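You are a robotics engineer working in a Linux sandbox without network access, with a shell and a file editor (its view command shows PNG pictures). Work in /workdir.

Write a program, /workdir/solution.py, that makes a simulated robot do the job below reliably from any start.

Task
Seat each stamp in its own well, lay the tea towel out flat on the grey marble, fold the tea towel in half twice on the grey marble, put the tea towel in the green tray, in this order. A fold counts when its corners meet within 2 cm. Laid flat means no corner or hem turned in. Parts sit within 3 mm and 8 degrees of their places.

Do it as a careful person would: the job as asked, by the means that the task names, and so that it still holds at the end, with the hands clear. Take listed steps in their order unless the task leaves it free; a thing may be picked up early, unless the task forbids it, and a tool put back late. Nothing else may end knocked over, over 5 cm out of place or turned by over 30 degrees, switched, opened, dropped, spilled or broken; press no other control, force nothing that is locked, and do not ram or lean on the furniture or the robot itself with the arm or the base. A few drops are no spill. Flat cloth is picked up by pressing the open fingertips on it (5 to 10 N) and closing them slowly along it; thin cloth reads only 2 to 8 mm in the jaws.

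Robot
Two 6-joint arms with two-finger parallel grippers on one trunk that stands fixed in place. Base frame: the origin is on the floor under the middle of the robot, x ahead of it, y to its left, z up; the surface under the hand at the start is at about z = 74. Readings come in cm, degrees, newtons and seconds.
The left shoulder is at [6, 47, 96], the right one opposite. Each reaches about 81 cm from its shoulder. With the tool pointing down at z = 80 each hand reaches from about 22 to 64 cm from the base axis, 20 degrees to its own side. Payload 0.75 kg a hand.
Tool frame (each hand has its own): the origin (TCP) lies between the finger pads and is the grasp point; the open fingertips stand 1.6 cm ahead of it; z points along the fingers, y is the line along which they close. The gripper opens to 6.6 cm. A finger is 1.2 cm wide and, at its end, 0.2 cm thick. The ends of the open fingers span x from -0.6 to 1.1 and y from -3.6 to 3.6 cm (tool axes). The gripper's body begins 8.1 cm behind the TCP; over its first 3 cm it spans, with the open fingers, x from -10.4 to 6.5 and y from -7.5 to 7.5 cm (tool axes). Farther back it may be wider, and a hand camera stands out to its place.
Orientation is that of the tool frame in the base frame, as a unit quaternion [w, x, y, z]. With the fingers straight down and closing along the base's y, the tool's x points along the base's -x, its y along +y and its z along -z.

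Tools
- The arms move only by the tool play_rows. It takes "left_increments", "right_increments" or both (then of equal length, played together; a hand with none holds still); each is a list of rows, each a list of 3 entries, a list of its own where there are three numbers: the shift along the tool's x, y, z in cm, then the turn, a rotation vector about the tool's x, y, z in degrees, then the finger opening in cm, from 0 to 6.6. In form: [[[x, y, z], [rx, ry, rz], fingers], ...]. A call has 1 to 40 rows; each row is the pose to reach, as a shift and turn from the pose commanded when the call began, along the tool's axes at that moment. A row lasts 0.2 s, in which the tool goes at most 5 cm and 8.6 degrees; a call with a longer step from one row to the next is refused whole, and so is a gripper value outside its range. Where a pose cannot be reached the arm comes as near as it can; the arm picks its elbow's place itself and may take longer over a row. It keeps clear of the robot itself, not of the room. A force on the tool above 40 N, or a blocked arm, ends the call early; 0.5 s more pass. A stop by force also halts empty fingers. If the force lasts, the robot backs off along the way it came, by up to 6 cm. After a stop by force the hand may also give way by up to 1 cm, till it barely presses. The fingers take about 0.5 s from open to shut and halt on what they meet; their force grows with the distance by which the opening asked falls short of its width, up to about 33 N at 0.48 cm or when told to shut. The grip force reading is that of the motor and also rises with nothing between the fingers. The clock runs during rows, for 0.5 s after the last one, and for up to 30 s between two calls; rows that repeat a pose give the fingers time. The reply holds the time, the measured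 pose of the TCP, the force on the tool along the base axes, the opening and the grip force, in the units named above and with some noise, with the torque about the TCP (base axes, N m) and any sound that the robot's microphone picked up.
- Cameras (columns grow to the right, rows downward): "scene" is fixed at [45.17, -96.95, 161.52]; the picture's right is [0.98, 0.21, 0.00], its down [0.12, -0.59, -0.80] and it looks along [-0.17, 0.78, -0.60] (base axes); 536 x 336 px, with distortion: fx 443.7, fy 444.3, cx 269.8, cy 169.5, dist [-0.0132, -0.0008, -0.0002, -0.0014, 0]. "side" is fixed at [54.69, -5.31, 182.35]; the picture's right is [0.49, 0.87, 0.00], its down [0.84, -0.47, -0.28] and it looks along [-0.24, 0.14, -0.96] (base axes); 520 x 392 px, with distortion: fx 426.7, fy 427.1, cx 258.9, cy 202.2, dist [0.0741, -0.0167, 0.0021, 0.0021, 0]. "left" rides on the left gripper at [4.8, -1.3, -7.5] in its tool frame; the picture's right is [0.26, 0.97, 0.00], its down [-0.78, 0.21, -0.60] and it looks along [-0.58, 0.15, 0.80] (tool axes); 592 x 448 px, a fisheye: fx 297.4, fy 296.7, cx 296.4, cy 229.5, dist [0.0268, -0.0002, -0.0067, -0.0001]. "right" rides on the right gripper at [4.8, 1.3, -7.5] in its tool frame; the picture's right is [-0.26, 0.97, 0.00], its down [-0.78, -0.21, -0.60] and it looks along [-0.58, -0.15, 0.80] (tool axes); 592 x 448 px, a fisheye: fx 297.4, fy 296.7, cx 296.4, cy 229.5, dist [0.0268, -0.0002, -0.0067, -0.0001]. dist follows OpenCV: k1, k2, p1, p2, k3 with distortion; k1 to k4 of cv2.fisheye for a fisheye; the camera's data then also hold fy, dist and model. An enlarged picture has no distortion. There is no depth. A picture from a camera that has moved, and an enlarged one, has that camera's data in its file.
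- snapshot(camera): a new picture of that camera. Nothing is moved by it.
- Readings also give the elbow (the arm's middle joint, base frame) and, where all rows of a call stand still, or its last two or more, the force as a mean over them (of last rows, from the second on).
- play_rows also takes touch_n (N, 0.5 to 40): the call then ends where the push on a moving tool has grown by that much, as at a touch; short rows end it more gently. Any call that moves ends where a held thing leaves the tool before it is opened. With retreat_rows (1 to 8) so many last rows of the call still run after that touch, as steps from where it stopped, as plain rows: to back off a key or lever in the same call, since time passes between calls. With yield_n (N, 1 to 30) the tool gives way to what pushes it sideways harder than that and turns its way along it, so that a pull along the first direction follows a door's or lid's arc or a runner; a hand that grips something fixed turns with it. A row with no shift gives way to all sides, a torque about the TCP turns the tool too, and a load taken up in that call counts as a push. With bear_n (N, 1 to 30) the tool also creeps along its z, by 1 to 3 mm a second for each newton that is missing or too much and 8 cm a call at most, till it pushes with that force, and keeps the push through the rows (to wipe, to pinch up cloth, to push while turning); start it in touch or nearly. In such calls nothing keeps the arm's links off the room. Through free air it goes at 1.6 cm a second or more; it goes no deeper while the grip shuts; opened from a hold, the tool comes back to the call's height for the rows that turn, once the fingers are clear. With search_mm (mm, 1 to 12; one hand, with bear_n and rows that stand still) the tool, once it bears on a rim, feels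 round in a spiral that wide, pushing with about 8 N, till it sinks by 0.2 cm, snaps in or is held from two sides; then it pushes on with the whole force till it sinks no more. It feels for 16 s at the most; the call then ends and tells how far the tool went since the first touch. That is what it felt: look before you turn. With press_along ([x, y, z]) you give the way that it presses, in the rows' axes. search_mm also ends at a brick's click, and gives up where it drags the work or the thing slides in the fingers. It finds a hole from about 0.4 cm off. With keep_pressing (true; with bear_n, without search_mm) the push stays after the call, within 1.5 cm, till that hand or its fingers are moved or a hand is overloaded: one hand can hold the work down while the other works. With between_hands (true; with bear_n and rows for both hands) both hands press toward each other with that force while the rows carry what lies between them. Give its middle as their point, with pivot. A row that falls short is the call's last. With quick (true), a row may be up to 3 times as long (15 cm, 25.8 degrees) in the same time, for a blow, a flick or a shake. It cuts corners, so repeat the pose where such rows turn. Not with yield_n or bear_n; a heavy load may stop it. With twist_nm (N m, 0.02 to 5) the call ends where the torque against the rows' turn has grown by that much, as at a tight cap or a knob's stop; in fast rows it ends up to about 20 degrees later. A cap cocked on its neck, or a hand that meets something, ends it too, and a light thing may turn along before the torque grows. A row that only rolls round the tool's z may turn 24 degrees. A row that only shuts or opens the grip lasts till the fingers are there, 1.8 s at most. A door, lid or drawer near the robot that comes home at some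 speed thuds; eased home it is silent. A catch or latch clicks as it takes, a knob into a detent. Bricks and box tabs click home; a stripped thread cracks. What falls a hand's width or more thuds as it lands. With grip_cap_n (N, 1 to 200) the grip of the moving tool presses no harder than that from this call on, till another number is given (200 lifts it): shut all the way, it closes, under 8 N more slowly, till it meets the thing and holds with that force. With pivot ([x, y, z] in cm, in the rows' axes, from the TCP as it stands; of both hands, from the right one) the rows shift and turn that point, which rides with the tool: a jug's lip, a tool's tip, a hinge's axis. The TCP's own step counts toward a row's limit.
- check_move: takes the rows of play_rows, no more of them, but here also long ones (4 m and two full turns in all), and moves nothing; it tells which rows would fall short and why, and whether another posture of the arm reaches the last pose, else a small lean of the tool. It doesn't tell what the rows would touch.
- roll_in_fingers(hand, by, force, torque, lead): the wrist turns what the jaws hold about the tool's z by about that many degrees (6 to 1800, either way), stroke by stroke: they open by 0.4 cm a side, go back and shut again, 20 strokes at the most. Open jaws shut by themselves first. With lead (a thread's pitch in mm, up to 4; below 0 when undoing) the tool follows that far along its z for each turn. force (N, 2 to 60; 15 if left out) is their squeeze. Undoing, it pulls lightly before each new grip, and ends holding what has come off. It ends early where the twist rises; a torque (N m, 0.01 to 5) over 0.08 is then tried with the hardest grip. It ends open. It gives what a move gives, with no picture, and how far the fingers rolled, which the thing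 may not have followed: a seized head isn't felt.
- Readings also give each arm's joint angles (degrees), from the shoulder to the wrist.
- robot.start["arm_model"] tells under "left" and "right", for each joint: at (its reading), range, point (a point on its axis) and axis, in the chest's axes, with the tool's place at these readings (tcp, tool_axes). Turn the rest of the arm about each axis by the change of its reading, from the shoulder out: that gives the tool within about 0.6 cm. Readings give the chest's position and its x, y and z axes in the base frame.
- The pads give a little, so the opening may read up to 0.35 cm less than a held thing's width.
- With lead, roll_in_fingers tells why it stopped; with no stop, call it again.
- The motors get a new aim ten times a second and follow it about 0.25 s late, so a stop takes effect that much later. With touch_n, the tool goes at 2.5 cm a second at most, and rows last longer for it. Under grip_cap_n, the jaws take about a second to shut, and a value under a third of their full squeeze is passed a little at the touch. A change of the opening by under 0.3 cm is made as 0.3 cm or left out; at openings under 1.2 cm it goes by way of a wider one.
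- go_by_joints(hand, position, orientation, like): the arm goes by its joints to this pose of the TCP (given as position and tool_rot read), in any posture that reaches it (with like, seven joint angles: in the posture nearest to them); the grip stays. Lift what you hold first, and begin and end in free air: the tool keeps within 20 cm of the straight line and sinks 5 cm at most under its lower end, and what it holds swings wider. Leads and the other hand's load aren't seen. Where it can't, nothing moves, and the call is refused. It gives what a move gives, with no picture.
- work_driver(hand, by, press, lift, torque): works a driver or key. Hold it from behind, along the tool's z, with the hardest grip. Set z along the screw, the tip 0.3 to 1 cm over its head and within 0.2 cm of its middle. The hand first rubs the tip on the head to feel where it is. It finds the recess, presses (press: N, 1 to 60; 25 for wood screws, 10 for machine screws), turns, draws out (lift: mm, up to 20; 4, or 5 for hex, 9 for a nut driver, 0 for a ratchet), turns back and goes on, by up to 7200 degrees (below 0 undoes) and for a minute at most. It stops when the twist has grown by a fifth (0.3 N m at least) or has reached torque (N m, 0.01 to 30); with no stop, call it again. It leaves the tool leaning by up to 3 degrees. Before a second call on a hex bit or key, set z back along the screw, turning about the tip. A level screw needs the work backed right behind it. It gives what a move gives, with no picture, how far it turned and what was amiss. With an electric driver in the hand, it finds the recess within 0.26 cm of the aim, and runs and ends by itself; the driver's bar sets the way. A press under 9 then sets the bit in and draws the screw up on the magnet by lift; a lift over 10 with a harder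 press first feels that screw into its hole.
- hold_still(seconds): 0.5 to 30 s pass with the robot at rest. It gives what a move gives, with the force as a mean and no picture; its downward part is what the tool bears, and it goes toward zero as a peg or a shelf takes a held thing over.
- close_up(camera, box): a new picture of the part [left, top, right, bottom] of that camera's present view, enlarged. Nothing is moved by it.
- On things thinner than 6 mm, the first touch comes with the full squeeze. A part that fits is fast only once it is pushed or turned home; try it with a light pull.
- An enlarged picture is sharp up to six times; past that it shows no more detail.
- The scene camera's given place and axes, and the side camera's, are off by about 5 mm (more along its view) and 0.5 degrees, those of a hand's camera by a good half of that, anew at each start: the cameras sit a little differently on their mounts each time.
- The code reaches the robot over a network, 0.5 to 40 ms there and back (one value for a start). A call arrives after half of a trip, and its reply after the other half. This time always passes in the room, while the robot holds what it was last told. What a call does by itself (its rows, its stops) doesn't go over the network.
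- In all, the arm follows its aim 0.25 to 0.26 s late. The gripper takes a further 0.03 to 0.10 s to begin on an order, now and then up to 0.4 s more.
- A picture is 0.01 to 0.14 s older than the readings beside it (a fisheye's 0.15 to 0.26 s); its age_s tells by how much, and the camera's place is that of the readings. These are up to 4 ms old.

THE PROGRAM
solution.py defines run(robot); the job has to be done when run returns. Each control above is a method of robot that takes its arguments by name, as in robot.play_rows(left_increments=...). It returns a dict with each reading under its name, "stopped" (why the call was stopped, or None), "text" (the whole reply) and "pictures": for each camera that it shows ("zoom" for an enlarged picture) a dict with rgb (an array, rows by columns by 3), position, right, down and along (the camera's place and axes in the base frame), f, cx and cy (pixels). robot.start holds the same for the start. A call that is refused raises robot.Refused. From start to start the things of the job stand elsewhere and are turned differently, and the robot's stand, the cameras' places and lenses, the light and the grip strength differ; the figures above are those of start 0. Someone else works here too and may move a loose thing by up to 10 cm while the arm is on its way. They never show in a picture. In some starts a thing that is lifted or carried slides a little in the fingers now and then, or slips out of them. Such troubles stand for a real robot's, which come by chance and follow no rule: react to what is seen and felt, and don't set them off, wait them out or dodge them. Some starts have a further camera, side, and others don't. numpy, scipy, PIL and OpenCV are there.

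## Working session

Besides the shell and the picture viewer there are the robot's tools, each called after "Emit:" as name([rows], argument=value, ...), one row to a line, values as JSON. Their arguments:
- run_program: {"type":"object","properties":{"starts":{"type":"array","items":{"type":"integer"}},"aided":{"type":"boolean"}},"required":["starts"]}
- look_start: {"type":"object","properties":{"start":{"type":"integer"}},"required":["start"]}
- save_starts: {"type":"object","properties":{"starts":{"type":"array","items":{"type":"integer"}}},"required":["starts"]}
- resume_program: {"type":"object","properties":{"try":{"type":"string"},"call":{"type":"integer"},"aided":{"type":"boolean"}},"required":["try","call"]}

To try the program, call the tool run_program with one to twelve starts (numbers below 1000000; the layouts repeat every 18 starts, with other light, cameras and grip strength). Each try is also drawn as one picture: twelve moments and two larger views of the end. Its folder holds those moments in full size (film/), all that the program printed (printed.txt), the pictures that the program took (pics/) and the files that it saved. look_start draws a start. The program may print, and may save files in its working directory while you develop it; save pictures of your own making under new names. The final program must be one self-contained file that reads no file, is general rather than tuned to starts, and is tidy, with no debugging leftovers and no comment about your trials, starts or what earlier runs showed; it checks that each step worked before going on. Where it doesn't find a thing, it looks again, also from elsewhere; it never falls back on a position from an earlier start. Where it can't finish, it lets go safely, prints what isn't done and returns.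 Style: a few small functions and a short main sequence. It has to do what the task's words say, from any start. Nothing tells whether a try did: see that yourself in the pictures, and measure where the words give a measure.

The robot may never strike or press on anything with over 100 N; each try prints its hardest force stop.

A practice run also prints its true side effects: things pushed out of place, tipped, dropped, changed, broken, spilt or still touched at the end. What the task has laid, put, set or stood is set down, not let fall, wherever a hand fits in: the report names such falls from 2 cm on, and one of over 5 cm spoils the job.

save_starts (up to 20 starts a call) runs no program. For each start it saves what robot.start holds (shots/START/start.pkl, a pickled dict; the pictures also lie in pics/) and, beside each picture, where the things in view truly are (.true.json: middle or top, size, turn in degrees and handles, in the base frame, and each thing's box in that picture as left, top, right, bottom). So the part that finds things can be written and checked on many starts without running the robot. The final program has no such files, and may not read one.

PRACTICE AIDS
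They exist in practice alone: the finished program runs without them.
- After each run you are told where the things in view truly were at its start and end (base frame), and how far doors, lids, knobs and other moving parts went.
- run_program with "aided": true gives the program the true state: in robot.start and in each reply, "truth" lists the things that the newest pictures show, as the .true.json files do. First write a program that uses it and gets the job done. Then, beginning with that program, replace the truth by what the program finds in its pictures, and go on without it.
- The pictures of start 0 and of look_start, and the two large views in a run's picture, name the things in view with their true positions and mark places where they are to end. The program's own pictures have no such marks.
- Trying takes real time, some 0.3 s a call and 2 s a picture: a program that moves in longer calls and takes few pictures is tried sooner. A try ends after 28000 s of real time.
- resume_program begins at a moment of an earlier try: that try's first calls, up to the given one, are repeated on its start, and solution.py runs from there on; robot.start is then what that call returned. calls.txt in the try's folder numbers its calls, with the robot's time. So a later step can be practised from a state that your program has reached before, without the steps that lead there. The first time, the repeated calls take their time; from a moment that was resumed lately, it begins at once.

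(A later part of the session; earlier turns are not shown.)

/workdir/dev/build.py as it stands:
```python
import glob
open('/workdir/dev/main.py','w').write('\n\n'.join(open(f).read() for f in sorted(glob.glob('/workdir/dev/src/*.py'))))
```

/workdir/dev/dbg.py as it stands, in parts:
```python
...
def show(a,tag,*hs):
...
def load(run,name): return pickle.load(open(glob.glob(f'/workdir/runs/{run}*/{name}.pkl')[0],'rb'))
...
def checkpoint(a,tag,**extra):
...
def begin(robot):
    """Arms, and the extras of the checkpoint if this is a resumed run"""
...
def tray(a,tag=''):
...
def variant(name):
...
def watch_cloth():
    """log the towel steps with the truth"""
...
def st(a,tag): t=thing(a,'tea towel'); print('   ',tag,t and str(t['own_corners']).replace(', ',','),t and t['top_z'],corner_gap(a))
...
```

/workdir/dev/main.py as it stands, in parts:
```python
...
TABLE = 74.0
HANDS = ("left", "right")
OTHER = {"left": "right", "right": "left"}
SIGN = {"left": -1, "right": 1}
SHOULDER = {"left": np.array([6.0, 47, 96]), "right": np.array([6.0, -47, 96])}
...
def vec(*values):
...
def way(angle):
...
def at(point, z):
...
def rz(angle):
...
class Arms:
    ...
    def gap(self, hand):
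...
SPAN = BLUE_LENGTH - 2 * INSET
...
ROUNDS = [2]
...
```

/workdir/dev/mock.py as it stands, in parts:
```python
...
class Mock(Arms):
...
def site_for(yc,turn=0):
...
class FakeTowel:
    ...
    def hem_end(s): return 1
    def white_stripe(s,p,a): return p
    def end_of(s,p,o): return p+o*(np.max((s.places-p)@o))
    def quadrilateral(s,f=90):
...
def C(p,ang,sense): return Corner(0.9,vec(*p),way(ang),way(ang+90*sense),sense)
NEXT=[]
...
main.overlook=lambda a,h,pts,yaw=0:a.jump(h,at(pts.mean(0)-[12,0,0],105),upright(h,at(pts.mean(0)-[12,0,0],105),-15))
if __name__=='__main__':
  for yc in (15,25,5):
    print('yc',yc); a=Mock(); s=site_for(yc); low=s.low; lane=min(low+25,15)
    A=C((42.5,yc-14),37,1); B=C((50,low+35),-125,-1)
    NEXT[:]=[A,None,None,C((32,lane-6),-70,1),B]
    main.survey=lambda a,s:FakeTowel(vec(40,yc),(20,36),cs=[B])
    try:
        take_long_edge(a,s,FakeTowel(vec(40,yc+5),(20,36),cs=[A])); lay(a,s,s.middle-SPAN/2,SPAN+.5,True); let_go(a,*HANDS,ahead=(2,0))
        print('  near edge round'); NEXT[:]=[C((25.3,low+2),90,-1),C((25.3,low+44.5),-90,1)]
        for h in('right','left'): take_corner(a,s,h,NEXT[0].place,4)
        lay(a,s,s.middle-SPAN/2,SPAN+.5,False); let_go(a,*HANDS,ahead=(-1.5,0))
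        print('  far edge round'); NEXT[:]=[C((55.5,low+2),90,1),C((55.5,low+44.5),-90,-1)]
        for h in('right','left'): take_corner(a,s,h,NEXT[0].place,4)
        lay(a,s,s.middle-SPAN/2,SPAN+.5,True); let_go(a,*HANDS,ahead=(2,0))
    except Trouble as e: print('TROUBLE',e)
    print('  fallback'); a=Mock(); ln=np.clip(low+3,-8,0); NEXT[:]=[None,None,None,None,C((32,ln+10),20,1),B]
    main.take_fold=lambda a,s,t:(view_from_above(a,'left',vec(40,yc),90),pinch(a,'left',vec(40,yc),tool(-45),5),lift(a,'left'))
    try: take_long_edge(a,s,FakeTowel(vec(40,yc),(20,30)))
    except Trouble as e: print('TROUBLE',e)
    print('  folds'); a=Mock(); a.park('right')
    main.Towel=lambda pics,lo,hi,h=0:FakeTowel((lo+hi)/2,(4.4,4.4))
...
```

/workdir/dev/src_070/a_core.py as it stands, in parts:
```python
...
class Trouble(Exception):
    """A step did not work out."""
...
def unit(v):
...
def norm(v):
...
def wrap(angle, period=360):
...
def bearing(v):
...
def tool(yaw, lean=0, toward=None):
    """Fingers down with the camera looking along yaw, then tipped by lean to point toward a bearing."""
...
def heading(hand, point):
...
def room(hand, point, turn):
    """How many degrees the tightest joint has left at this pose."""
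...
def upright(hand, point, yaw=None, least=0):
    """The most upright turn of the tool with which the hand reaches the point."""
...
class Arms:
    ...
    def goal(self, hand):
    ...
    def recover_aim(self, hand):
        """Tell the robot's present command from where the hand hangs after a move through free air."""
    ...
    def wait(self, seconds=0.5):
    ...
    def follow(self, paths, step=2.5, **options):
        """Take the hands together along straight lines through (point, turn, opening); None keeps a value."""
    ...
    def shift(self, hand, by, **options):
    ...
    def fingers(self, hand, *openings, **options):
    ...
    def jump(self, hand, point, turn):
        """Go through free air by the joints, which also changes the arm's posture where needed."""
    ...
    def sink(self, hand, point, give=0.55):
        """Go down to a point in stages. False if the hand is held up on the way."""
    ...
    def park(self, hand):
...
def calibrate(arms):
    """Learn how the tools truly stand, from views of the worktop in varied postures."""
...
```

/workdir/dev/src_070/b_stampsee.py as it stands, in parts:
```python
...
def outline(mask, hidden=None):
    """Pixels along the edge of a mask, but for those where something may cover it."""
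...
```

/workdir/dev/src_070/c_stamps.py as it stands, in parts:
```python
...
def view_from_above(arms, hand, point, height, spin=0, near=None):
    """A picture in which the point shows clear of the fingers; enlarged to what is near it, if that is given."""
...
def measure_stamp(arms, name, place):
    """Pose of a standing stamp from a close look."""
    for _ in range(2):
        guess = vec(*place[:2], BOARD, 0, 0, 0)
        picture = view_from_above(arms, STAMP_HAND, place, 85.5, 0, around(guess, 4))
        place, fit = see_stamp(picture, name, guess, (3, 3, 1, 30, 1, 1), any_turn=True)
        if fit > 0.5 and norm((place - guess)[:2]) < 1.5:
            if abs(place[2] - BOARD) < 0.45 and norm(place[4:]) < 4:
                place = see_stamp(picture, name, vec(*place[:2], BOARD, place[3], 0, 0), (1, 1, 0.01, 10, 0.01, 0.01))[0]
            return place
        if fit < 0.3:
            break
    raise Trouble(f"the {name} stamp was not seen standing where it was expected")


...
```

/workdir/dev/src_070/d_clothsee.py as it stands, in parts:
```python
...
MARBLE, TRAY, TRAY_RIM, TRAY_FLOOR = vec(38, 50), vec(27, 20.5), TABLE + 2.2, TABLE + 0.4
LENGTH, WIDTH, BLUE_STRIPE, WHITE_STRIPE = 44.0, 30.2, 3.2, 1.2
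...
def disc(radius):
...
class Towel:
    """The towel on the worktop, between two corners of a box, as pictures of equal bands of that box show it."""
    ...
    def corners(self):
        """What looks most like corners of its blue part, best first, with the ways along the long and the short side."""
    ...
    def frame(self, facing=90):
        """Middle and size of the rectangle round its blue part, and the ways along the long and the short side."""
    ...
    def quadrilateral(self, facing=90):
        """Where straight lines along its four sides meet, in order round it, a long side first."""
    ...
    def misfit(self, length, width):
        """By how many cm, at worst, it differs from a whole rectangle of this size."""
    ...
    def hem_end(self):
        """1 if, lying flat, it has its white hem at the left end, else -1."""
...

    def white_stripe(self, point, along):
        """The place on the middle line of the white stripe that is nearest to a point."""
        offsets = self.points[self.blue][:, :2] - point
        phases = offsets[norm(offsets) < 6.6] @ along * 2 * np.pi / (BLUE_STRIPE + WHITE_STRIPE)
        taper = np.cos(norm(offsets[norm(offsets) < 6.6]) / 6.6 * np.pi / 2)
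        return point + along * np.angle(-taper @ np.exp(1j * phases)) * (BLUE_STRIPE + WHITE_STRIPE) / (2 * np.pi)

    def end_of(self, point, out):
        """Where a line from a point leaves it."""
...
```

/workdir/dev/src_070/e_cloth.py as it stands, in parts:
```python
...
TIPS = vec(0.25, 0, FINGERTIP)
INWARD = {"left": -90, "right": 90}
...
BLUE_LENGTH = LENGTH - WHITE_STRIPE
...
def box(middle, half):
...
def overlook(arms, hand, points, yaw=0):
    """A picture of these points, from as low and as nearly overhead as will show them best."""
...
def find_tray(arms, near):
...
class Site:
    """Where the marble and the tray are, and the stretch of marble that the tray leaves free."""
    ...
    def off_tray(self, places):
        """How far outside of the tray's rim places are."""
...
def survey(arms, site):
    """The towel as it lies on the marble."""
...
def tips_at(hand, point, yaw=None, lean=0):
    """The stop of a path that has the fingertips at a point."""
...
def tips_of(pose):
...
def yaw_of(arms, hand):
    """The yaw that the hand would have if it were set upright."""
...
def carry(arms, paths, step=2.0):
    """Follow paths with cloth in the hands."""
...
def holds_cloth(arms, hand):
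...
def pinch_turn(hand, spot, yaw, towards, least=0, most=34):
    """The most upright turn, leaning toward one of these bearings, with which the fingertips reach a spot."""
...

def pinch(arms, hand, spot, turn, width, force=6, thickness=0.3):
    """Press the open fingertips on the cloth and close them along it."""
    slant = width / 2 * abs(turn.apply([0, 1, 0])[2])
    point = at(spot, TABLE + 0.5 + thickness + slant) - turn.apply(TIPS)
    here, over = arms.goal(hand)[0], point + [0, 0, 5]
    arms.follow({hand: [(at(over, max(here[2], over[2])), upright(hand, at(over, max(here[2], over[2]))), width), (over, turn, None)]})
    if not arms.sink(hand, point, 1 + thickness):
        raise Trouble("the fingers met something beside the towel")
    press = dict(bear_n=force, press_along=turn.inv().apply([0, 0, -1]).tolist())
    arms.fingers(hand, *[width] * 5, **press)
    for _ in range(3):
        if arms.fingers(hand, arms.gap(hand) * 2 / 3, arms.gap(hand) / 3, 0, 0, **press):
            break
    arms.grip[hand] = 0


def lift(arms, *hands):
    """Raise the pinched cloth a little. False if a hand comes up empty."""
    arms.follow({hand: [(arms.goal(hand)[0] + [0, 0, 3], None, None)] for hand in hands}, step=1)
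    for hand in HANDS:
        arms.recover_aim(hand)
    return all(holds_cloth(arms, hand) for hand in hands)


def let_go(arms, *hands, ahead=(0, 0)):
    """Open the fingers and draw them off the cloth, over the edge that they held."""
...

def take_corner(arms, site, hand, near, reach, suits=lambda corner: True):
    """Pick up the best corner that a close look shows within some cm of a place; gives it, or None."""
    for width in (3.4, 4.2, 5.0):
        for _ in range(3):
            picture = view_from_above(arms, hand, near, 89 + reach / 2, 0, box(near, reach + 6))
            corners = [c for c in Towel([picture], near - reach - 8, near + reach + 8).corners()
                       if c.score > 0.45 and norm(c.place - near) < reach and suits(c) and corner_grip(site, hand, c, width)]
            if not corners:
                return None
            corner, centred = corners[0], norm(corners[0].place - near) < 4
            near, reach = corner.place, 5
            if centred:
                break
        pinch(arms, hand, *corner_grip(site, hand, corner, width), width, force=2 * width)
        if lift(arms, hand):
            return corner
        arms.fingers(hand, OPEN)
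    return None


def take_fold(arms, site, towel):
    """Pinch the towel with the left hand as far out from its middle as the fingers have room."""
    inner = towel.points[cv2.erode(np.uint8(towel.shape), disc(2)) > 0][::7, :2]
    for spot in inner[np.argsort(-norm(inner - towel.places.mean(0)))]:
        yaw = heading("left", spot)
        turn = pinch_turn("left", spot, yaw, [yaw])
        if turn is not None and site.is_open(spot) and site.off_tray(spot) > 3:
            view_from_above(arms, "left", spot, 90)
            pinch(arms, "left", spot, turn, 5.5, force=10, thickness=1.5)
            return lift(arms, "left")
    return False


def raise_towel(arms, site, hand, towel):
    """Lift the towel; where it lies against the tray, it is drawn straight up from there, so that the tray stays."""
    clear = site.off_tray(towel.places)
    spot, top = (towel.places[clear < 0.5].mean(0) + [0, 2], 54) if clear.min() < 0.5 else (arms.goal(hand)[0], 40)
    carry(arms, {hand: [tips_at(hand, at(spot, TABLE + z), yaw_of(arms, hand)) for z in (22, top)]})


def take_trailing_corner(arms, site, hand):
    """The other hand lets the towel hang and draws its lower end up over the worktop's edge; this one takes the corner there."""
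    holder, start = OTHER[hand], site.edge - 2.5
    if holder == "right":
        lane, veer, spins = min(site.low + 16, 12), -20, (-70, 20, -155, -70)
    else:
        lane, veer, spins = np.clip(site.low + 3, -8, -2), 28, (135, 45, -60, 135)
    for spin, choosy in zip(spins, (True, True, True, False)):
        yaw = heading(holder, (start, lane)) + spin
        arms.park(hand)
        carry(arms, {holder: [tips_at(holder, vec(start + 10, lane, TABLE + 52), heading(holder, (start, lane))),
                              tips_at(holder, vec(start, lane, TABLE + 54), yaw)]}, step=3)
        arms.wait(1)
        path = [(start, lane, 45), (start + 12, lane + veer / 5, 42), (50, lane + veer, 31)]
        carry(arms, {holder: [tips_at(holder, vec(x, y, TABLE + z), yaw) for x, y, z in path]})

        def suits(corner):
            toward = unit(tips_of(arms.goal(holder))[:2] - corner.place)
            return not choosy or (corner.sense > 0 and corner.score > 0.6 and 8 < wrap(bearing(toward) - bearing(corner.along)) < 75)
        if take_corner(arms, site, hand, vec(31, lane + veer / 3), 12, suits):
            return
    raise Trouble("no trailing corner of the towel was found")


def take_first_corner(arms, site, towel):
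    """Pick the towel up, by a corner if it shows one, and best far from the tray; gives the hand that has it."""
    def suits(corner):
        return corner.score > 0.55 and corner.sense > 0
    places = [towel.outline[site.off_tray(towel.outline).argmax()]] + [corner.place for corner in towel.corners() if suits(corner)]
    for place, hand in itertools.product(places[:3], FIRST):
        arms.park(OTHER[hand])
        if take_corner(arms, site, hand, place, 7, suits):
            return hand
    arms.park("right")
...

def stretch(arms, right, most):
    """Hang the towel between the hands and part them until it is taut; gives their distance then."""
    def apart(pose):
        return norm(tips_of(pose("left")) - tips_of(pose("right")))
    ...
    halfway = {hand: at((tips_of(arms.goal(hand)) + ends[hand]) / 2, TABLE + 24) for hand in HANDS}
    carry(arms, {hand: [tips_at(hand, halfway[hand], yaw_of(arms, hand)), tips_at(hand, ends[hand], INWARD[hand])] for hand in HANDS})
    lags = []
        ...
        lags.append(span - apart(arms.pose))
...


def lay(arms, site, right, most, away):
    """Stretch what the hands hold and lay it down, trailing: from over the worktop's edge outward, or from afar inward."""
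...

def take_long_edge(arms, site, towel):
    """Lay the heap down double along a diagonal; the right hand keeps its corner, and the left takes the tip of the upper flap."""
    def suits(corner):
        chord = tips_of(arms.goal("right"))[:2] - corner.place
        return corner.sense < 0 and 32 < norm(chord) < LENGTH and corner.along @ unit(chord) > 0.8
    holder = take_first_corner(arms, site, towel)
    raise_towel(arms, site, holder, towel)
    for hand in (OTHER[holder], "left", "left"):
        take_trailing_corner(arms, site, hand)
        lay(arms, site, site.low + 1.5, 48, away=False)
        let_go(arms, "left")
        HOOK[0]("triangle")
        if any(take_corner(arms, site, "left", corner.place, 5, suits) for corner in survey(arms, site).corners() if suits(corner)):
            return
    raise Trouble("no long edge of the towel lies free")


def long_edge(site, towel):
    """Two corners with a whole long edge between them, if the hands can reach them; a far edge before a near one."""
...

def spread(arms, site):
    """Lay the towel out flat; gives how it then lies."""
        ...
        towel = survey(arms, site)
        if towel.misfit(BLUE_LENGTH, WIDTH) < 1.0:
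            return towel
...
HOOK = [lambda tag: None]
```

View /tmp/a.png

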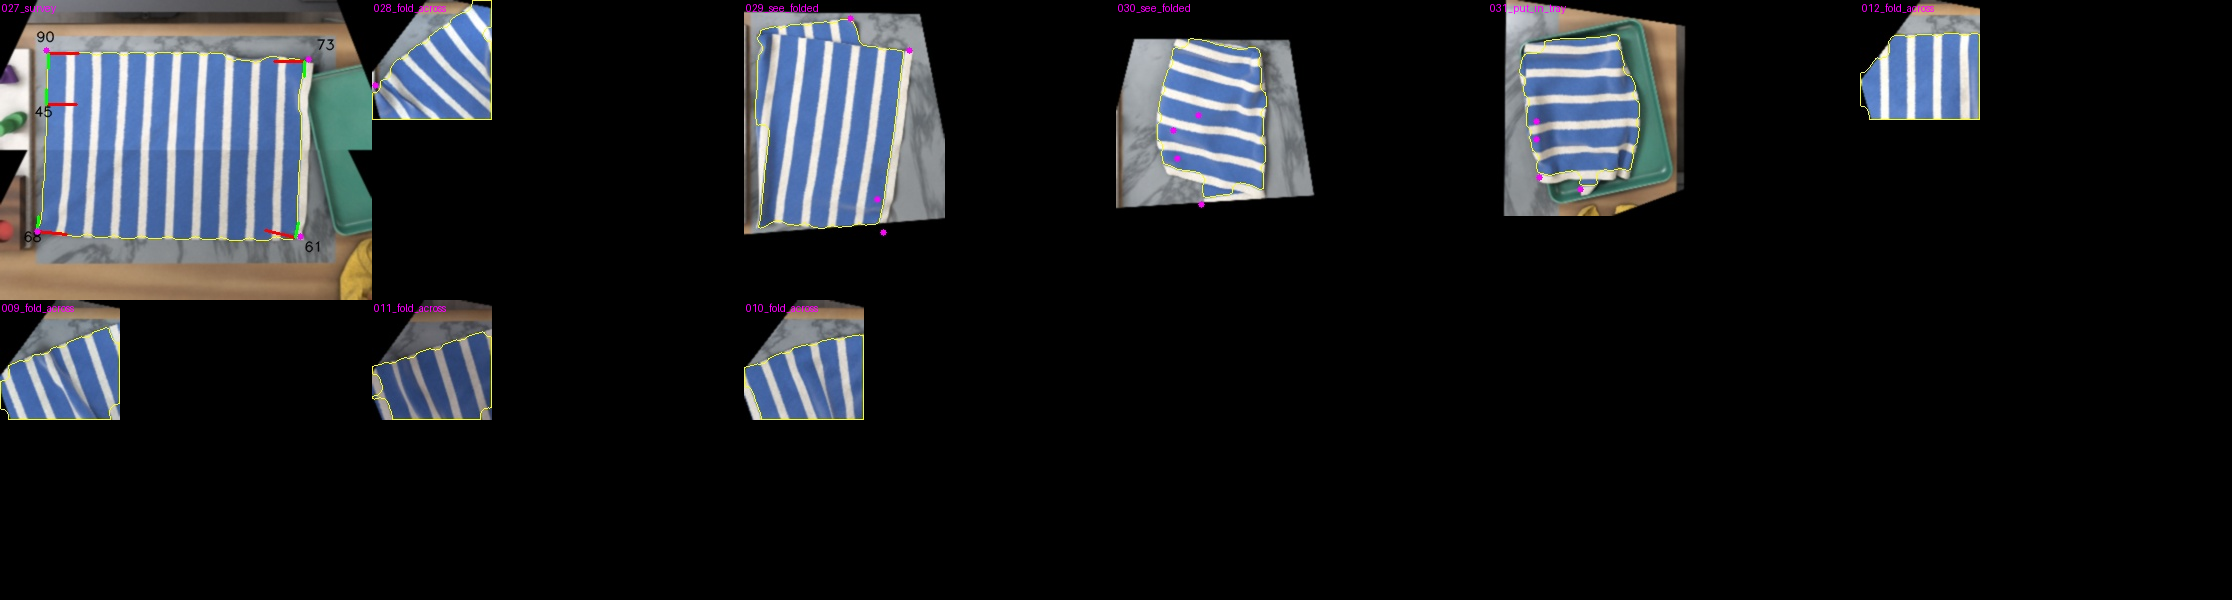

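```bash
cd /workdir && grep -n OVER_BODY dev/src_069/*.py | head -2; python3 - <<'E'
import re
p='dev/src/e_cloth.py'; s=open(p).read()
def sub(a,b):
    global s
    assert s.count(a)==1,(s.count(a),a); s=s.replace(a,b)
def cut(start,end,new):
    global s
    i=s.index(start); j=s.index(end,i) if end else len(s); s=s[:i]+new+s[j:]
cut('def pinch(arms','def lift(','''def pinch(arms, hand, spot, turn, width, force=6, astride=0):
    """Press the open fingertips on the cloth and close them along it. Unless they are to stand astride something
    so many cm high, they come down shut and open at the bottom, which pushes overhanging folds aside."""
    point = at(spot - 0.3 * way(heading(hand, spot)), TABLE + 0.6 + astride) - turn.apply(TIPS)
    over = point + [0, 0, 5]
    high = at(over, max(arms.goal(hand)[0][2], over[2]))
    arms.follow({hand: [(high, upright(hand, high), width if astride else 0.6), (over, turn, None)]})
    if not arms.sink(hand, point, 1.3 + astride):
        raise Trouble("the fingers met something beside the towel")
    arms.fingers(hand, width, width)
    press = dict(bear_n=force, press_along=turn.inv().apply([0, 0, -1]).tolist())
    arms.fingers(hand, *[width] * 5, **press)
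    for _ in range(3):
        if arms.fingers(hand, arms.gap(hand) * 2 / 3, arms.gap(hand) / 3, 0, 0, **press):
            break
    arms.grip[hand] = 0


''')
sub('force=10, thickness=1.5','force=10, astride=1.4')
sub('''def take_corner(arms, site, hand, near, reach, suits=lambda corner: True):''','''def take_corner(arms, site, hand, near, reach, suits):''')
sub('if c.score > 0.45 and norm','if c.score > 0.4 and norm')
cut('def raise_towel','def stretch(','''def raise_towel(arms, site, towel):
    """Lift the towel; where it lies against the tray, it is drawn straight up from there, so that the tray stays."""
    clear = site.off_tray(towel.places)
    spot, top = (towel.places[clear < 0.5].mean(0) + [0, 2], 54) if clear.min() < 0.5 else (arms.goal("left")[0], 40)
    carry(arms, {"left": [tips_at("left", at(spot, TABLE + z), yaw_of(arms, "left")) for z in (22, top)]})


def take_first_corner(arms, site, towel):
    """Pick the towel up with the left hand, by a corner if it shows one, and best far from the tray."""
    def suits(corner):
        return corner.score > 0.55 and corner.sense > 0
    places = [towel.outline[site.off_tray(towel.outline).argmax()]] + [corner.place for corner in towel.corners() if suits(corner)]
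    if not any(take_corner(arms, site, "left", place, 7, suits) for place in places[:3]) and not take_fold(arms, site, towel):
        raise Trouble("the towel could not be picked up")
    raise_towel(arms, site, towel)


def take_trailing_corner(arms, site):
    """The left hand lets the towel hang and draws its lower end up over the worktop's edge; the right takes the corner there."""
    start, lane = site.edge - 2.5, np.clip(site.low + 3, -8, -2)

    def held(x, y, z, spin):
        return tips_at("left", vec(x, lane + y, TABLE + z), heading("left", (x, lane + y)) + spin)

    def suits(corner):
        toward = bearing(tips_of(arms.goal("left"))[:2] - corner.place)
        return corner.sense > 0 and corner.score > least and 5 < wrap(toward - bearing(corner.along)) < 75
    for spin, least in SPINS[0]:
        arms.park("right")
        carry(arms, {"left": [held(start + 10, 0, 52, -30), held(start, 0, 54, spin)]}, step=3)
        arms.wait(1)
        carry(arms, {"left": [held(start, 0, 45, spin), held(start + 12, 5.6, 42, spin), held(50, 28, 31, spin)]})
        if take_corner(arms, site, "right", vec(31, lane + 9.3), 12, suits):
            return
    raise Trouble("no trailing corner of the towel was found")


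SPINS = [((-165, 0.7), (-125, 0.7), (-165, 0.6), (-90, 0.6), (-145, 0.5))]


''')
sub('''[tips_at(hand, halfway[hand], yaw_of(arms, hand)), tips_at(hand, ends[hand], INWARD[hand])]''',
    '''[tips_at(hand, halfway[hand], INWARD[hand] + wrap(yaw_of(arms, hand) - INWARD[hand]) / 2),
                        tips_at(hand, ends[hand], INWARD[hand])]''')
cut('def take_long_edge','def long_edge(','''def take_long_edge(arms, site, towel):
    """Lay the heap down double along a diagonal; the right hand keeps its corner, and the left takes the tip of the upper flap."""
    take_first_corner(arms, site, towel)
    take_trailing_corner(arms, site)
    lay(arms, site, site.low + 1.5, 48, away=False)
    let_go(arms, "left")
    towel, kept = survey(arms, site), tips_of(arms.goal("right"))[:2]

    def suits(corner):
        chord = kept - corner.place
        return corner.sense < 0 and 32 < norm(chord) < LENGTH and corner.along @ unit(chord) > 0.8
    distant = towel.outline[norm(towel.outline - kept) > 36]
    places = [corner.place for corner in towel.corners() if suits(corner)][:2] + list(distant[np.argsort(-distant[:, 0])[:1]])
    if not any(take_corner(arms, site, "left", place, 5, suits) for place in places):
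        raise Trouble("no long edge of the towel lies free")


''')
sub('''        if towel.misfit(BLUE_LENGTH, WIDTH) < 1.0:''','''        if towel.misfit(BLUE_LENGTH, WIDTH) < 1.5:''')
open(p,'w').write(s)

p='dev/src/d_clothsee.py'; s=open(p).read()
sub('''    def white_stripe(self, point, along):''','''    def stripe_way(self, point, roughly):
        """The way in which the stripes run within a hand's breadth of a point."""
        smooth = cv2.GaussianBlur(np.float32(self.blue), (0, 0), 2)
        slopes = np.gradient(smooth, axis=0) + 1j * np.gradient(smooth, axis=1)
        near = (norm(self.points[..., :2] - point) < 12) & (cv2.erode(np.uint8(self.shape), disc(1)) > 0)
        angle = np.degrees(np.angle(-(slopes[near] ** 2).sum())) / 2
        return way(bearing(roughly) + wrap(angle - bearing(roughly), 180))

    def white_stripe(self, point, along):''')
open(p,'w').write(s)
E
cat > dev/src/f_fold.py <<'E'
# ---------------------------------------------------------------- folding the towel

OVER_BODY = 10.6
SCOOP_LEAN = 42


def in_right_reach(site, spot, line):
    return spot[0] > site.edge + 6.5 and pinch_turn("right", spot, line, [line], most=16) is not None


def take_end(arms, hand, spot, line, width, astride=0):
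    """Pinch up a ridge at one end of a fold's line, and ease it off the marble."""
    turn = pinch_turn(hand, spot, line, [line], 8 * (hand == "right"))
    if turn is None:
        raise Trouble("the towel lies out of reach")
    arms.jump(hand, *tips_at(hand, at(spot + 1.5 * way(line) * -SIGN[hand], TABLE + 9), line, 12 * (hand == "right"))[:2])
    pinch(arms, hand, spot, turn, width, 7, astride)
    if not lift(arms, hand, by=1.2):
        raise Trouble("the fingers did not catch the towel")


def on_middle(towel, spot, outward, hem):
    """The place on the towel's middle line, beside the white stripe nearest to a spot, just inside the hem that lies outward."""
    outward = towel.stripe_way(spot, outward)
    side = way(bearing(outward) + 90)
    beside = side * np.sign(side @ hem) * WHITE_STRIPE / 2
    spot = towel.end_of(spot, outward) - 2.2 * outward
    return towel.white_stripe(spot - beside, side) + beside


def close_view(arms, hand, spot):
    return Towel([view_from_above(arms, hand, spot, 88, 0, box(spot, 8))], spot - 10, spot + 10)


def slide_into_reach(arms, site, near, far):
    """While the left hand holds the far end of the middle line, turn the towel with the right until that can pinch the near end."""
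    span, first = norm(far - near), bearing(far - near)
    aside = rz(-first).apply([max(site.edge + 8.5 - near[0], 0), min(14 - near[1], 0), 0])
    stages = [(near, first)]
    while len(stages) < 3 or not in_right_reach(site, stages[-1][0] + [0, 1.2], stages[-1][1]) and stages[-1][1] < 85:
        line = stages[-1][1] + 5
        clear = site.low - 1.5 + way(line) @ [LENGTH / 2, 2.2]
        stages.append((vec(max(site.marble[0] - span / 2 * way(line)[0] - 0.5, site.edge + 8.5), min(near[1], clear)), line))
    right = [at(spot, TABLE - 0.2) + rz(line).apply(aside) for spot, line in stages]
    arms.fingers("right", 0)
    arms.jump("right", *tips_at("right", right[0] + [0, 0, 10])[:2])
    arms.follow({"right": [tips_at("right", right[0] + [0, 0, z]) for z in (2, 0)]}, step=1.2)
    arms.follow({"right": [tips_at("right", point) for point in right],
                 "left": [tips_at("left", at(spot + span * way(line), TABLE + 1.4), line) for spot, line in stages]}, step=1.2)
    arms.follow({"right": [(arms.goal("right")[0] + [0, 0, 3], None, None)]})
    near, line = stages[-1]
    return near, near + span * way(line)


def find_near_end(arms, site, near, far):
    """The near end of the towel's middle white stripe, measured from the short hem on the right."""
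    inner = near + 5 * unit(far - near)
    ends = np.array([at(inner + v * way(bearing(far - near) + 90), TABLE) for v in (6, -24)])
    picture = overlook(arms, "right", np.vstack([box(end[:2], 7) for end in ends]), bearing(far - near))
    towel = Towel([picture], np.maximum(inner - [20, 30], [0, site.low - 1]), inner + [32, 16])
    forward = towel.stripe_way(inner, far - near)
    side = way(bearing(forward) + 90)
    return towel.end_of(towel.white_stripe(towel.end_of(inner, -side) + BLUE_LENGTH / 2 * side, side), -forward) + 2.2 * forward


def carry_line(arms, span, stages, lean=0):
    """Take the line between the hands through stages of its middle, its bearing and its height."""
    carry(arms, {hand: [tips_at(hand, at(middle - SIGN[hand] * span / 2 * way(line), TABLE + z), line, lean) for middle, line, z in stages]
                 for hand in HANDS}, step=1.8)


def raise_line(arms, near, far, height, place, turned, lean):
    """Lift the towel by a line until it hangs double, and take that line to a place, turned to a bearing."""
    middle, line = (near + far) / 2, bearing(far - near)
    carry_line(arms, norm(far - near), [(middle, line, 6), (middle, line, height)])
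    carry_line(arms, norm(far - near), [((middle + place) / 2, (line + turned) / 2, height), (place, turned, height)], lean)


def lay_outward(arms, site, near, far, depth, lane, reach):
    """Hang the doubled towel before the worktop, and draw it up over the edge until its fold is so far from that."""
    raise_line(arms, near, far, depth + 3.5, vec(site.edge + 10, lane), 90, 12)
    path = [(4, depth + 3), (-4, depth + 2), (-4, max(depth - 3.5, OVER_BODY)), (3, max(depth - 6, OVER_BODY)), (reach - 10, 4.4), (reach, 1.4)]
    carry_line(arms, norm(far - near), [(vec(site.edge + x, lane), 90, z) for x, z in path], 12)
    let_go(arms, *HANDS, ahead=(2, 0))
    return vec(site.edge + reach - depth / 2 + 1, lane)


def lay_rightward(arms, site, near, far):
    """Lay the doubled towel down from the left, so that its fold faces the right hand."""
    span, end = norm(far - near), max(site.low + 2.5, -3)
    x, start = site.edge + 7 + span / 2, min(end + 27, 26.5)
    raise_line(arms, near, far, 23, vec(x, start), 0, 0)
    carry_line(arms, span, [(vec(x, y), 0, z) for y, z in ((start - 1, 21.5), (start - 7.5, 18.3), (end + 4, 5), (end, 1.4))])
    let_go(arms, *HANDS, ahead=(0, -1.5))
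    return vec(x, end + 10)


def see_folded(arms, site, near, size):
    arms.park("right")
    picture = overlook(arms, "left", box(near, np.divide(size, 2) + 2))
    return Towel([picture], np.maximum(near - 20, [0, site.low - 1]), near + 20, TABLE + 0.3)


def fold_across(arms, site, towel):
    """Bring the short edges of the flat towel together; gives how it then lies, and the way its fold faces."""
    middle, _, along, across = towel.frame()
    hem = towel.hem_end()
    near, far = (on_middle(towel, middle + end * 12 * across, end * across, hem * along) for end in (-1, 1))
    far = on_middle(close_view(arms, "left", far), far, across, hem * along)
    take_end(arms, "left", far, bearing(far - near), 3.4)
    for _ in range(3):
        if not in_right_reach(site, near, bearing(far - near)):
            near, far = slide_into_reach(arms, site, near, far)
            near = find_near_end(arms, site, near, far)
    near = on_middle(close_view(arms, "right", near), near, near - far, hem * way(bearing(far - near) + 90))
    take_end(arms, "right", near, bearing(far - near), 3.4, 0.5)
    lane = max(site.low + WIDTH / 2 + 1.2, 3)
    if in_right_reach(site, vec(site.edge + 7, lane + 1), 0) and not RIGHTWARD[0]:
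        return see_folded(arms, site, lay_outward(arms, site, near, far, LENGTH / 2 - 1.2, lane, 26.5), (LENGTH / 2, WIDTH)), 0
    return see_folded(arms, site, lay_rightward(arms, site, near, far), (WIDTH, LENGTH / 2)), -90


RIGHTWARD = [False]


def fold_along(arms, site, half, facing):
    """Fold the doubled towel once more, square to its first fold, which faces along a bearing."""
    a, b, c, d = half.quadrilateral(facing + 90)
    crest, hems = sorted([(a + b) / 2, (c + d) / 2], key=lambda spot: -spot @ way(facing))
    ends = [crest + 1.6 * unit(hems - crest), hems + 1.4 * unit(crest - hems)]
    hands = HANDS if facing == 0 else HANDS[::-1]
    far, near = (ends[hands.index(hand)] for hand in HANDS)
    for hand, spot, astride in zip(hands, ends, (0.2, 0.5)):
        take_end(arms, hand, spot, bearing(far - near), 6.4, astride)
    lane = min(site.marble[1] - 3, 13)
    return see_folded(arms, site, lay_outward(arms, site, near, far, WIDTH / 2 - 2.5, lane, 17.5), (WIDTH / 2, LENGTH / 2))


def scooping(line, lean=SCOOP_LEAN):
    """The turn of the left hand that slants down toward a fold from along a bearing."""
    return tool(line - 90, lean, line + 180)


def scoop(arms, crest, line, depth, width=3.6):
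    """Slide the lower finger of the slanting left hand under a fold, coming from along a bearing, and shut the fingers."""
    turn = scooping(line)
    lower = turn.apply(TIPS + [0, width / 2, 0])
    path = [(at(crest + out * way(line), TABLE + z) - lower, turn, width) for out, z in ((2, 8), (2, 1.5), (1.2, 0.2), (-depth, 0.2))]
    arms.jump("left", *path[0][:2])
    arms.follow({"left": path[:2]})
    arms.follow({"left": path[2:]}, step=0.5)
    arms.follow({"left": [(arms.goal("left")[0] + share * 0.6 * turn.apply([0, width / 2, 0]), None, width * (1 - share))
                          for share in (0.25, 0.5, 0.75, 1, 1, 1)]})
    HOOK[0]("shut")
    return lift(arms, "left", by=2)


def put_in_tray(arms, site, packet):
    """Draw the folded towel by the middle of its last fold round toward the tray, and over the rim into it."""
    site.tray, site.tray_turn = find_tray(arms, site.tray)
    middle, _, _, across = packet.frame()
    crest, line, ahead = packet.end_of(middle, across), bearing(across), site.tray_turn + 90
    skew = next((skew for skew in range(0, 60, 5) if room(
        "left", at(crest + 2 * way(line + skew), TABLE + 2) - scooping(line + skew).apply(TIPS), scooping(line + skew)) > 8), 60)
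    if not any(scoop(arms, crest, line + skew, depth) for depth in (1.0, 1.8, 2.6)):
        raise Trouble("the folded towel was not caught")
    path = [(crest + [1.5, 2], 3, 12), (crest + [4, 8], 3, 42), (site.tray - 20 * way(ahead) + [2, 0], 4, ahead - 15),
            (site.tray - 10 * way(ahead), 7, ahead), (site.tray, 5, ahead), (site.tray + 6.3 * way(ahead), 2.2, ahead)]
    turns = [scooping(toward + skew, lean) for (_, _, toward), lean in zip(path, [SCOOP_LEAN] * 5 + [25])]
    carry(arms, {"left": [(at(place, TABLE + z) - turn.apply(TIPS), turn, None) for (place, z, _), turn in zip(path, turns)]}, 1.5)
    arms.follow({"left": [(None, None, 1.2)] * 3 + [(arms.goal("left")[0] - turns[-1].apply([0, 0, 6]), None, None)]}, step=1)
    return Towel([overlook(arms, "left", box(site.tray, TRAY / 2 + 1), -90)], site.tray - 18, site.tray + 18, TRAY_FLOOR + 0.3)
E
python3 - <<'E'
p='/workdir/dev/src/e_cloth.py'; s=open(p).read()
a='''def lift(arms, *hands):
    """Raise the pinched cloth a little. False if a hand comes up empty."""
    arms.follow({hand: [(arms.goal(hand)[0] + [0, 0, 3], None, None)] for hand in hands}, step=1)
    for hand in HANDS:
        arms.recover_aim(hand)
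    return all(holds_cloth(arms, hand) for hand in hands)
'''
b='''def lift(arms, hand, by=3):
    """Raise the pinched cloth a little. False if the hand comes up empty."""
    arms.shift(hand, vec(0, 0, by), step=1)
    for either in HANDS:
        arms.recover_aim(either)
    return holds_cloth(arms, hand)
'''
assert a in s; open(p,'w').write(s.replace(a,b))
E
python3 dev/build.py
```

```text
dev/src_069/e_cloth.py:5:HEM, INSET, OVER_BODY = 2.2, 1.2, 11
dev/src_069/e_cloth.py:138:    path = [(site.edge + 4, depth + 3), (site.edge - 4, depth + 2), (site.edge - 4, max(depth - 3.5, OVER_BODY)),
```

```bash
cd /workdir && sed -i 's/^OVER_BODY = 10.6/OVER_BODY = 11/' dev/src/f_fold.py && python3 dev/build.py && python3 - <<'E'
s=open('dev/mock.py').read()
i=s.index("if __name__=='__main__':")
s=s[:i].replace("    def white_stripe(s,p,a): return p","    def white_stripe(s,p,a): return p\n    def stripe_way(s,p,r): return unit(r)")
s+='''if __name__=='__main__':
  for yc in (15,25,5):
    print('yc',yc); a=Mock(); s=site_for(yc); low=s.low; lane=np.clip(low+3,-8,-2)
    A=C((42.5,yc-14),37,1); B=C((50,low+35),-125,-1)
    NEXT[:]=[A,None,None,None,None,C((32,lane+10),10,1),B]
    main.survey=lambda a,s:FakeTowel(vec(40,yc),(20,36),cs=[B])
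    try:
        take_long_edge(a,s,FakeTowel(vec(40,yc+5),(20,36),cs=[A])); lay(a,s,s.middle-SPAN/2,SPAN+.5,True); let_go(a,*HANDS,ahead=(2,0))
    except Trouble as e: print('TROUBLE',e)
    print('  first spin'); a=Mock(); NEXT[:]=[A,C((32,lane+10),10,1),B]; take_long_edge(a,s,FakeTowel(vec(40,yc+5),(20,36),cs=[A]))
    for rw in (False,True):
        print('  folds',rw); a=Mock(); a.park('right'); main.RIGHTWARD[0]=rw
        main.close_view=lambda a,h,p:(view_from_above(a,h,p,88),FakeTowel(p,(4.4,4.4)))[1]
        main.find_near_end=lambda a,s,n,f:(print('   slid to',n,f,round(bearing(f-n))),n)[1]
        main.see_folded=lambda a,s,near,size:(a.park('right'),FakeTowel(near,size))[1]
        main.find_tray=lambda a,n:(n,0)
        try:
            half,facing=fold_across(a,s,FakeTowel(vec(40.4,s.middle),(30.2,42.8))); print('   half',half.mid,facing); pk=fold_along(a,s,half,facing); put_in_tray(a,s,pk); print('  ok',pk.mid)
        except Trouble as e: print('TROUBLE',e)
'''
open('dev/mock.py','w').write(s)
E
python3 dev/mock.py
```

```text
yc 15
  first spin
  folds False
   slid to [28.8  9.4] [52.2 20.3] 25
   half [37.1  6.3] 0
   NEAR ['send', 'carry_line'] 18.8
   NEAR ['send', 'carry_line'] 18.1Traceback (most recent call last):
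  File "/workdir/dev/mock.py", line 82, in <module>
    half,facing=fold_across(a,s,FakeTowel(vec(40.4,s.middle),(30.2,42.8))); print('   half',half.mid,facing); pk=fold_along(a,s,half,facing); put_in_tray(a,s,pk); print('  ok',pk.mid)
                                                                                                                                              ~~~~~~~~~~~^^^^^^^^
  File "/workdir/dev/main.py", line 1458, in put_in_tray
    return Towel([overlook(arms, "left", box(site.tray, TRAY / 2 + 1), -90)], site.tray - 18, site.tray + 18, TRAY_FLOOR + 0.3)
  File "/workdir/dev/main.py", line 853, in __init__
    self.rgb = cv2.GaussianBlur(np.vstack(list(bands)), (0, 0), 0.7)
                                          ~~~~^^^^^^^
  File "/workdir/dev/main.py", line 347, in redraw
    spots = project(camera, points).astype(np.float32)
            ~~~~~~~^^^^^^^^^^^^^^^^
  File "/workdir/dev/main.py", line 322, in project
    offset = np.asarray(points, float) - camera["position"]
                                         ~~~~~~^^^^^^^^^^^^
TypeError: 'bool' object is not subscriptable
```

```bash
cd /workdir && sed -i "s/^        main.find_tray=lambda a,n:(n,0)/        main.find_tray=lambda a,n:(n,0); main.Towel=lambda *k:None/" dev/mock.py && python3 dev/mock.py
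```

```text
yc 15
  first spin
  folds False
   slid to [28.8  9.4] [52.2 20.3] 25
   half [37.1  6.3] 0
   NEAR ['send', 'carry_line'] 18.8
   NEAR ['send', 'carry_line'] 18.1
  ok [32.2 12. ]
  folds True
   slid to [28.8  9.4] [52.2 20.3] 25
   half [40.3  7. ] -90
   NEAR ['send', 'carry_line'] 19.0
  ok [32.2 12. ]
yc 25
  first spin
  folds False
   slid to [36.1  8.1] [44.9 32.3] 70
   half [40.2 12.5] -90
  ok [32.2 13. ]
  folds True
   slid to [36.1  8.1] [44.9 32.3] 70
   half [40.2 12.5] -90
  ok [32.2 13. ]
yc 5
   NOGRIP left [42.5 -9. ] False
TROUBLE x
  first spin
   NOGRIP left [42.5 -9. ] FalseTraceback (most recent call last):
  File "/workdir/dev/mock.py", line 74, in <module>
    print('  first spin'); a=Mock(); NEXT[:]=[A,C((32,lane+10),10,1),B]; take_long_edge(a,s,FakeTowel(vec(40,yc+5),(20,36),cs=[A]))
                                                                         ~~~~~~~~~~~~~~^^^^^^^^^^^^^^^^^^^^^^^^^^^^^^^^^^^^^^^^^^^^
  File "/workdir/dev/main.py", line 1232, in take_long_edge
    take_first_corner(arms, site, towel)
    ~~~~~~~~~~~~~~~~~^^^^^^^^^^^^^^^^^^^
  File "/workdir/dev/main.py", line 1171, in take_first_corner
    if not any(take_corner(arms, site, "left", place, 7, suits) for place in places[:3]) and not take_fold(arms, site, towel):
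           ~~~^^^^^^^^^^^^^^^^^^^^^^^^^^^^^^^^^^^^^^^^^^^^^^^^^^^^^^^^^^^^^^^^^^^^^^^^^^
  File "/workdir/dev/main.py", line 1171, in <genexpr>
    if not any(take_corner(arms, site, "left", place, 7, suits) for place in places[:3]) and not take_fold(arms, site, towel):
               ~~~~~~~~~~~^^^^^^^^^^^^^^^^^^^^^^^^^^^^^^^^^^^^^
  File "/workdir/dev/mock.py", line 61, in take_corner
    if not g or not suits(c): print('   NOGRIP',hand,c.place,bool(g)); raise Trouble('x')
                                                                       ^^^^^^^^^^^^^^^^^^
main.Trouble: x
```

```bash
cd /workdir && python3 - <<'E'
p='dev/src/e_cloth.py'; s=open(p).read()
def sub(a,b):
    global s
    assert s.count(a)==1,(s.count(a),a); s=s.replace(a,b)
def cut(start,end,new):
    global s
    i=s.index(start); j=s.index(end,i) if end else len(s); s=s[:i]+new+s[j:]
cut('def raise_towel','def stretch(','''def raise_towel(arms, site, hand, towel):
    """Lift the towel; where it lies against the tray, it is drawn straight up from there, so that the tray stays."""
    clear = site.off_tray(towel.places)
    spot, top = (towel.places[clear < 0.5].mean(0) + [0, 2], 54) if clear.min() < 0.5 else (arms.goal(hand)[0], 40)
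    carry(arms, {hand: [tips_at(hand, at(spot, TABLE + z), yaw_of(arms, hand)) for z in (22, top)]})


def take_first_corner(arms, site, towel):
    """Pick the towel up, by a corner if it shows one, and best far from the tray; gives the hand that has it."""
    def suits(corner):
        return corner.score > 0.55 and corner.sense > 0
    places = [towel.outline[site.off_tray(towel.outline).argmax()]] + [corner.place for corner in towel.corners() if suits(corner)]
    for place, hand in itertools.product(places[:3], HANDS):
        if norm(place - SHOULDER[hand][:2]) < 68 and (hand == "left" or site.off_tray(towel.places).min() > 0.5):
            arms.park(OTHER[hand])
            if take_corner(arms, site, hand, place, 7, suits):
                return hand
    arms.park("right")
    if not take_fold(arms, site, towel):
        raise Trouble("the towel could not be picked up")
    return "left"


def take_trailing_corner(arms, site, holder):
    """One hand lets the towel hang and draws its lower end up over the worktop's edge; the other takes the corner there."""
    if holder == "left":
        start, pull, spins = vec(site.edge - 2.5, np.clip(site.low + 3, -8, -2)), vec(32.5, 28), SPINS[0]
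    else:
        start, pull, spins = vec(site.edge - 2.5, 8), vec(38, -20), (-60, -150, -60, 0, -100)

    def held(place, z, spin):
        return tips_at(holder, at(place, TABLE + z), heading(holder, place) + spin)

    def suits(corner):
        toward = bearing(tips_of(arms.goal(holder))[:2] - corner.place)
        return corner.sense > 0 and corner.score > least and 5 < wrap(toward - bearing(corner.along)) < 75
    for spin, least in zip(spins, (0.7, 0.7, 0.6, 0.6, 0.5)):
        arms.park(OTHER[holder])
        carry(arms, {holder: [held(start + [10, 0], 52, -30), held(start, 54, spin)]}, step=3)
        arms.wait(1)
        carry(arms, {holder: [held(start + pull * share, z, spin) for share, z in ((0, 45), ([0.37, 0.2], 42), (1, 31))]})
        if take_corner(arms, site, OTHER[holder], start + pull * 0.37, 12, suits):
            return
    raise Trouble("no trailing corner of the towel was found")


SPINS = [(-165, -125, -165, -90, -145)]


''')
sub('''    take_first_corner(arms, site, towel)
    take_trailing_corner(arms, site)
''','''    holder = take_first_corner(arms, site, towel)
    raise_towel(arms, site, holder, towel)
    take_trailing_corner(arms, site, holder)
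''')
open(p,'w').write(s)
s=open('dev/mock.py').read()
sub("if not g or not suits(c): print('   NOGRIP',hand,c.place,bool(g)); raise Trouble('x')","if not g or not suits(c): print('   NOGRIP',hand,c.place,bool(g)); NEXT.insert(0,c); return None")
sub("C((32,lane+10),10,1),B]\n    main.survey","T,B]\n    main.survey")
sub("NEXT[:]=[A,C((32,lane+10),10,1),B]","NEXT[:]=[A,T,B]")
sub("B=C((50,low+35),-125,-1)","B=C((50,low+35),-125,-1); T=C((32,lane+10),10,1) if yc>5 else C((31,1),-70,1)")
sub("self_dummy","") if 0 else None
s=s.replace("take_long_edge(a,s,FakeTowel(vec(40,yc+5),(20,36),cs=[A]))","take_long_edge(a,s,FakeTowel(vec(40,yc+1),(4,30),cs=[A]))")
open('dev/mock.py','w').write(s)
E
python3 dev/build.py; python3 dev/mock.py
```

```text
yc 15
  first spin
  folds False
   slid to [28.8  9.4] [52.2 20.3] 25
   half [37.1  6.3] 0
   NEAR ['send', 'carry_line'] 18.8
   NEAR ['send', 'carry_line'] 18.1
  ok [32.2 12. ]
  folds True
   slid to [28.8  9.4] [52.2 20.3] 25
   half [40.3  7. ] -90
   NEAR ['send', 'carry_line'] 19.0
  ok [32.2 12. ]
yc 25
  first spin
  folds False
   slid to [36.1  8.1] [44.9 32.3] 70
   half [40.2 12.5] -90
  ok [32.2 13. ]
  folds True
   slid to [36.1  8.1] [44.9 32.3] 70
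   half [40.2 12.5] -90
  ok [32.2 13. ]
yc 5
   NOGRIP left [42.5 -9. ] False
  first spin
   NOGRIP left [42.5 -9. ] False
  folds False
   half [37.1  3. ] 0
   NEAR ['send', 'carry_line'] 17.5
   NEAR ['send', 'carry_line'] 17.3
  ok [32.2  2. ]
  folds True
   half [39.9  7. ] -90
   NEAR ['send', 'carry_line'] 19.0
  ok [32.2  2. ]
```

```bash
cd /workdir && cat > /tmp/t.py <<'E'
import sys; sys.path.insert(0,'/workdir/dev')
from dbg import *
def L(f):
    d=pickle.load(open(f,'rb')); return Towel(d['pic'],d['low'],d['high'],d['height']),np.array(d['towel']['own_corners'])
for s,n in ((4,8),(5,10),(7,9),(3,11),(2,27)):
    T,c=L(f'runs/070_start{s}/dbg/{n:03d}.pkl'); m,_,al,ac=T.frame(); hem=T.hem_end()
    print(s,[on_middle(T,m+e*12*ac,e*ac,hem*al) for e in(-1,1)],(c[0]+c[1])[:2]/2,(c[2]+c[3])[:2]/2)
    inner=m-8*ac; fw=T.stripe_way(inner,ac); side=way(bearing(fw)+90)
    print('   ',bearing(fw).round(1),T.end_of(T.white_stripe(T.end_of(inner,-side)+BLUE_LENGTH/2*side,side),-fw)+2.2*fw)
    T,c=L(f'runs/070_start{s}/dbg/{n+1:03d}.pkl'); p=T.points[60,60,:2]; print('   slid',bearing(T.stripe_way(p,way(20))).round(1),on_middle(T,p,way(200),hem*way(110)))
E
python3 /tmp/t.py
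cat > solution.py <<'E'
import sys; sys.path.insert(0,'/workdir/dev')
from dbg import *
def run(robot):
    a,cp=begin(robot); watch_cloth(); v=variant('r071')
    main.HOOK[0]=lambda tag:(show(a,tag,'left'),st(a,tag))
    main.ROUNDS[0]=1; main.RIGHTWARD[0]=v%5==0
    g=main.find_near_end
    main.find_near_end=lambda *k:(lambda r:(print('     near end',r,'expected',k[2]),r)[1])(g(*k))
    try:
        main.calibrate(a); site=main.Site(a); print('site',site.marble,site.tray)
        towel=main.spread(a,site); checkpoint(a,'flat',site=site,seen=towel)
        half,facing=main.fold_across(a,site,towel); checkpoint(a,'half',site=site,seen=half,facing=facing)
        packet=main.fold_along(a,site,half,facing); checkpoint(a,'packet',site=site,seen=packet)
        main.put_in_tray(a,site,packet); st(a,'end'); tray(a)
    except (Trouble,robot.Refused) as e:
        print('FAILED',repr(e))
    except Exception:
        import traceback; print(traceback.format_exc())
E
```

```text
4 [array([27.04, 14.06]), array([53.3 , 13.87])] [55.3  14.05] [24.9 14.2]
    -0.5 [27.04 14.67]
   slid 21.6 [28.71  9.32]
5 [array([26.37, 13.39]), array([52.62, 12.97])] [55.25 12.6 ] [24.7  13.15]
    -0.9 [26.39 14.02]
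   slid 18.6 [28.25  9.48]
7 [array([27.55, 12.84]), array([53.63, 12.48])] [55.35 13.15] [25.1 13.1]
    -0.9 [27.56 13.42]
   slid 15.1 [28.73  9.8 ]
3 [array([27.4 , 17.02]), array([53.29, 15.98])] [25.55 16.9 ] [55.75 15.35]
    -2.2 [27.38 16.37]
   slid 0.2 [27.23  8.06]
2 [array([27.59, 24.44]), array([53.55, 23.23])] [25.55 24.05] [55.35 22.65]
    -2.8 [27.52 23.74]
   slid 43.3 [27.92  9.64]
```

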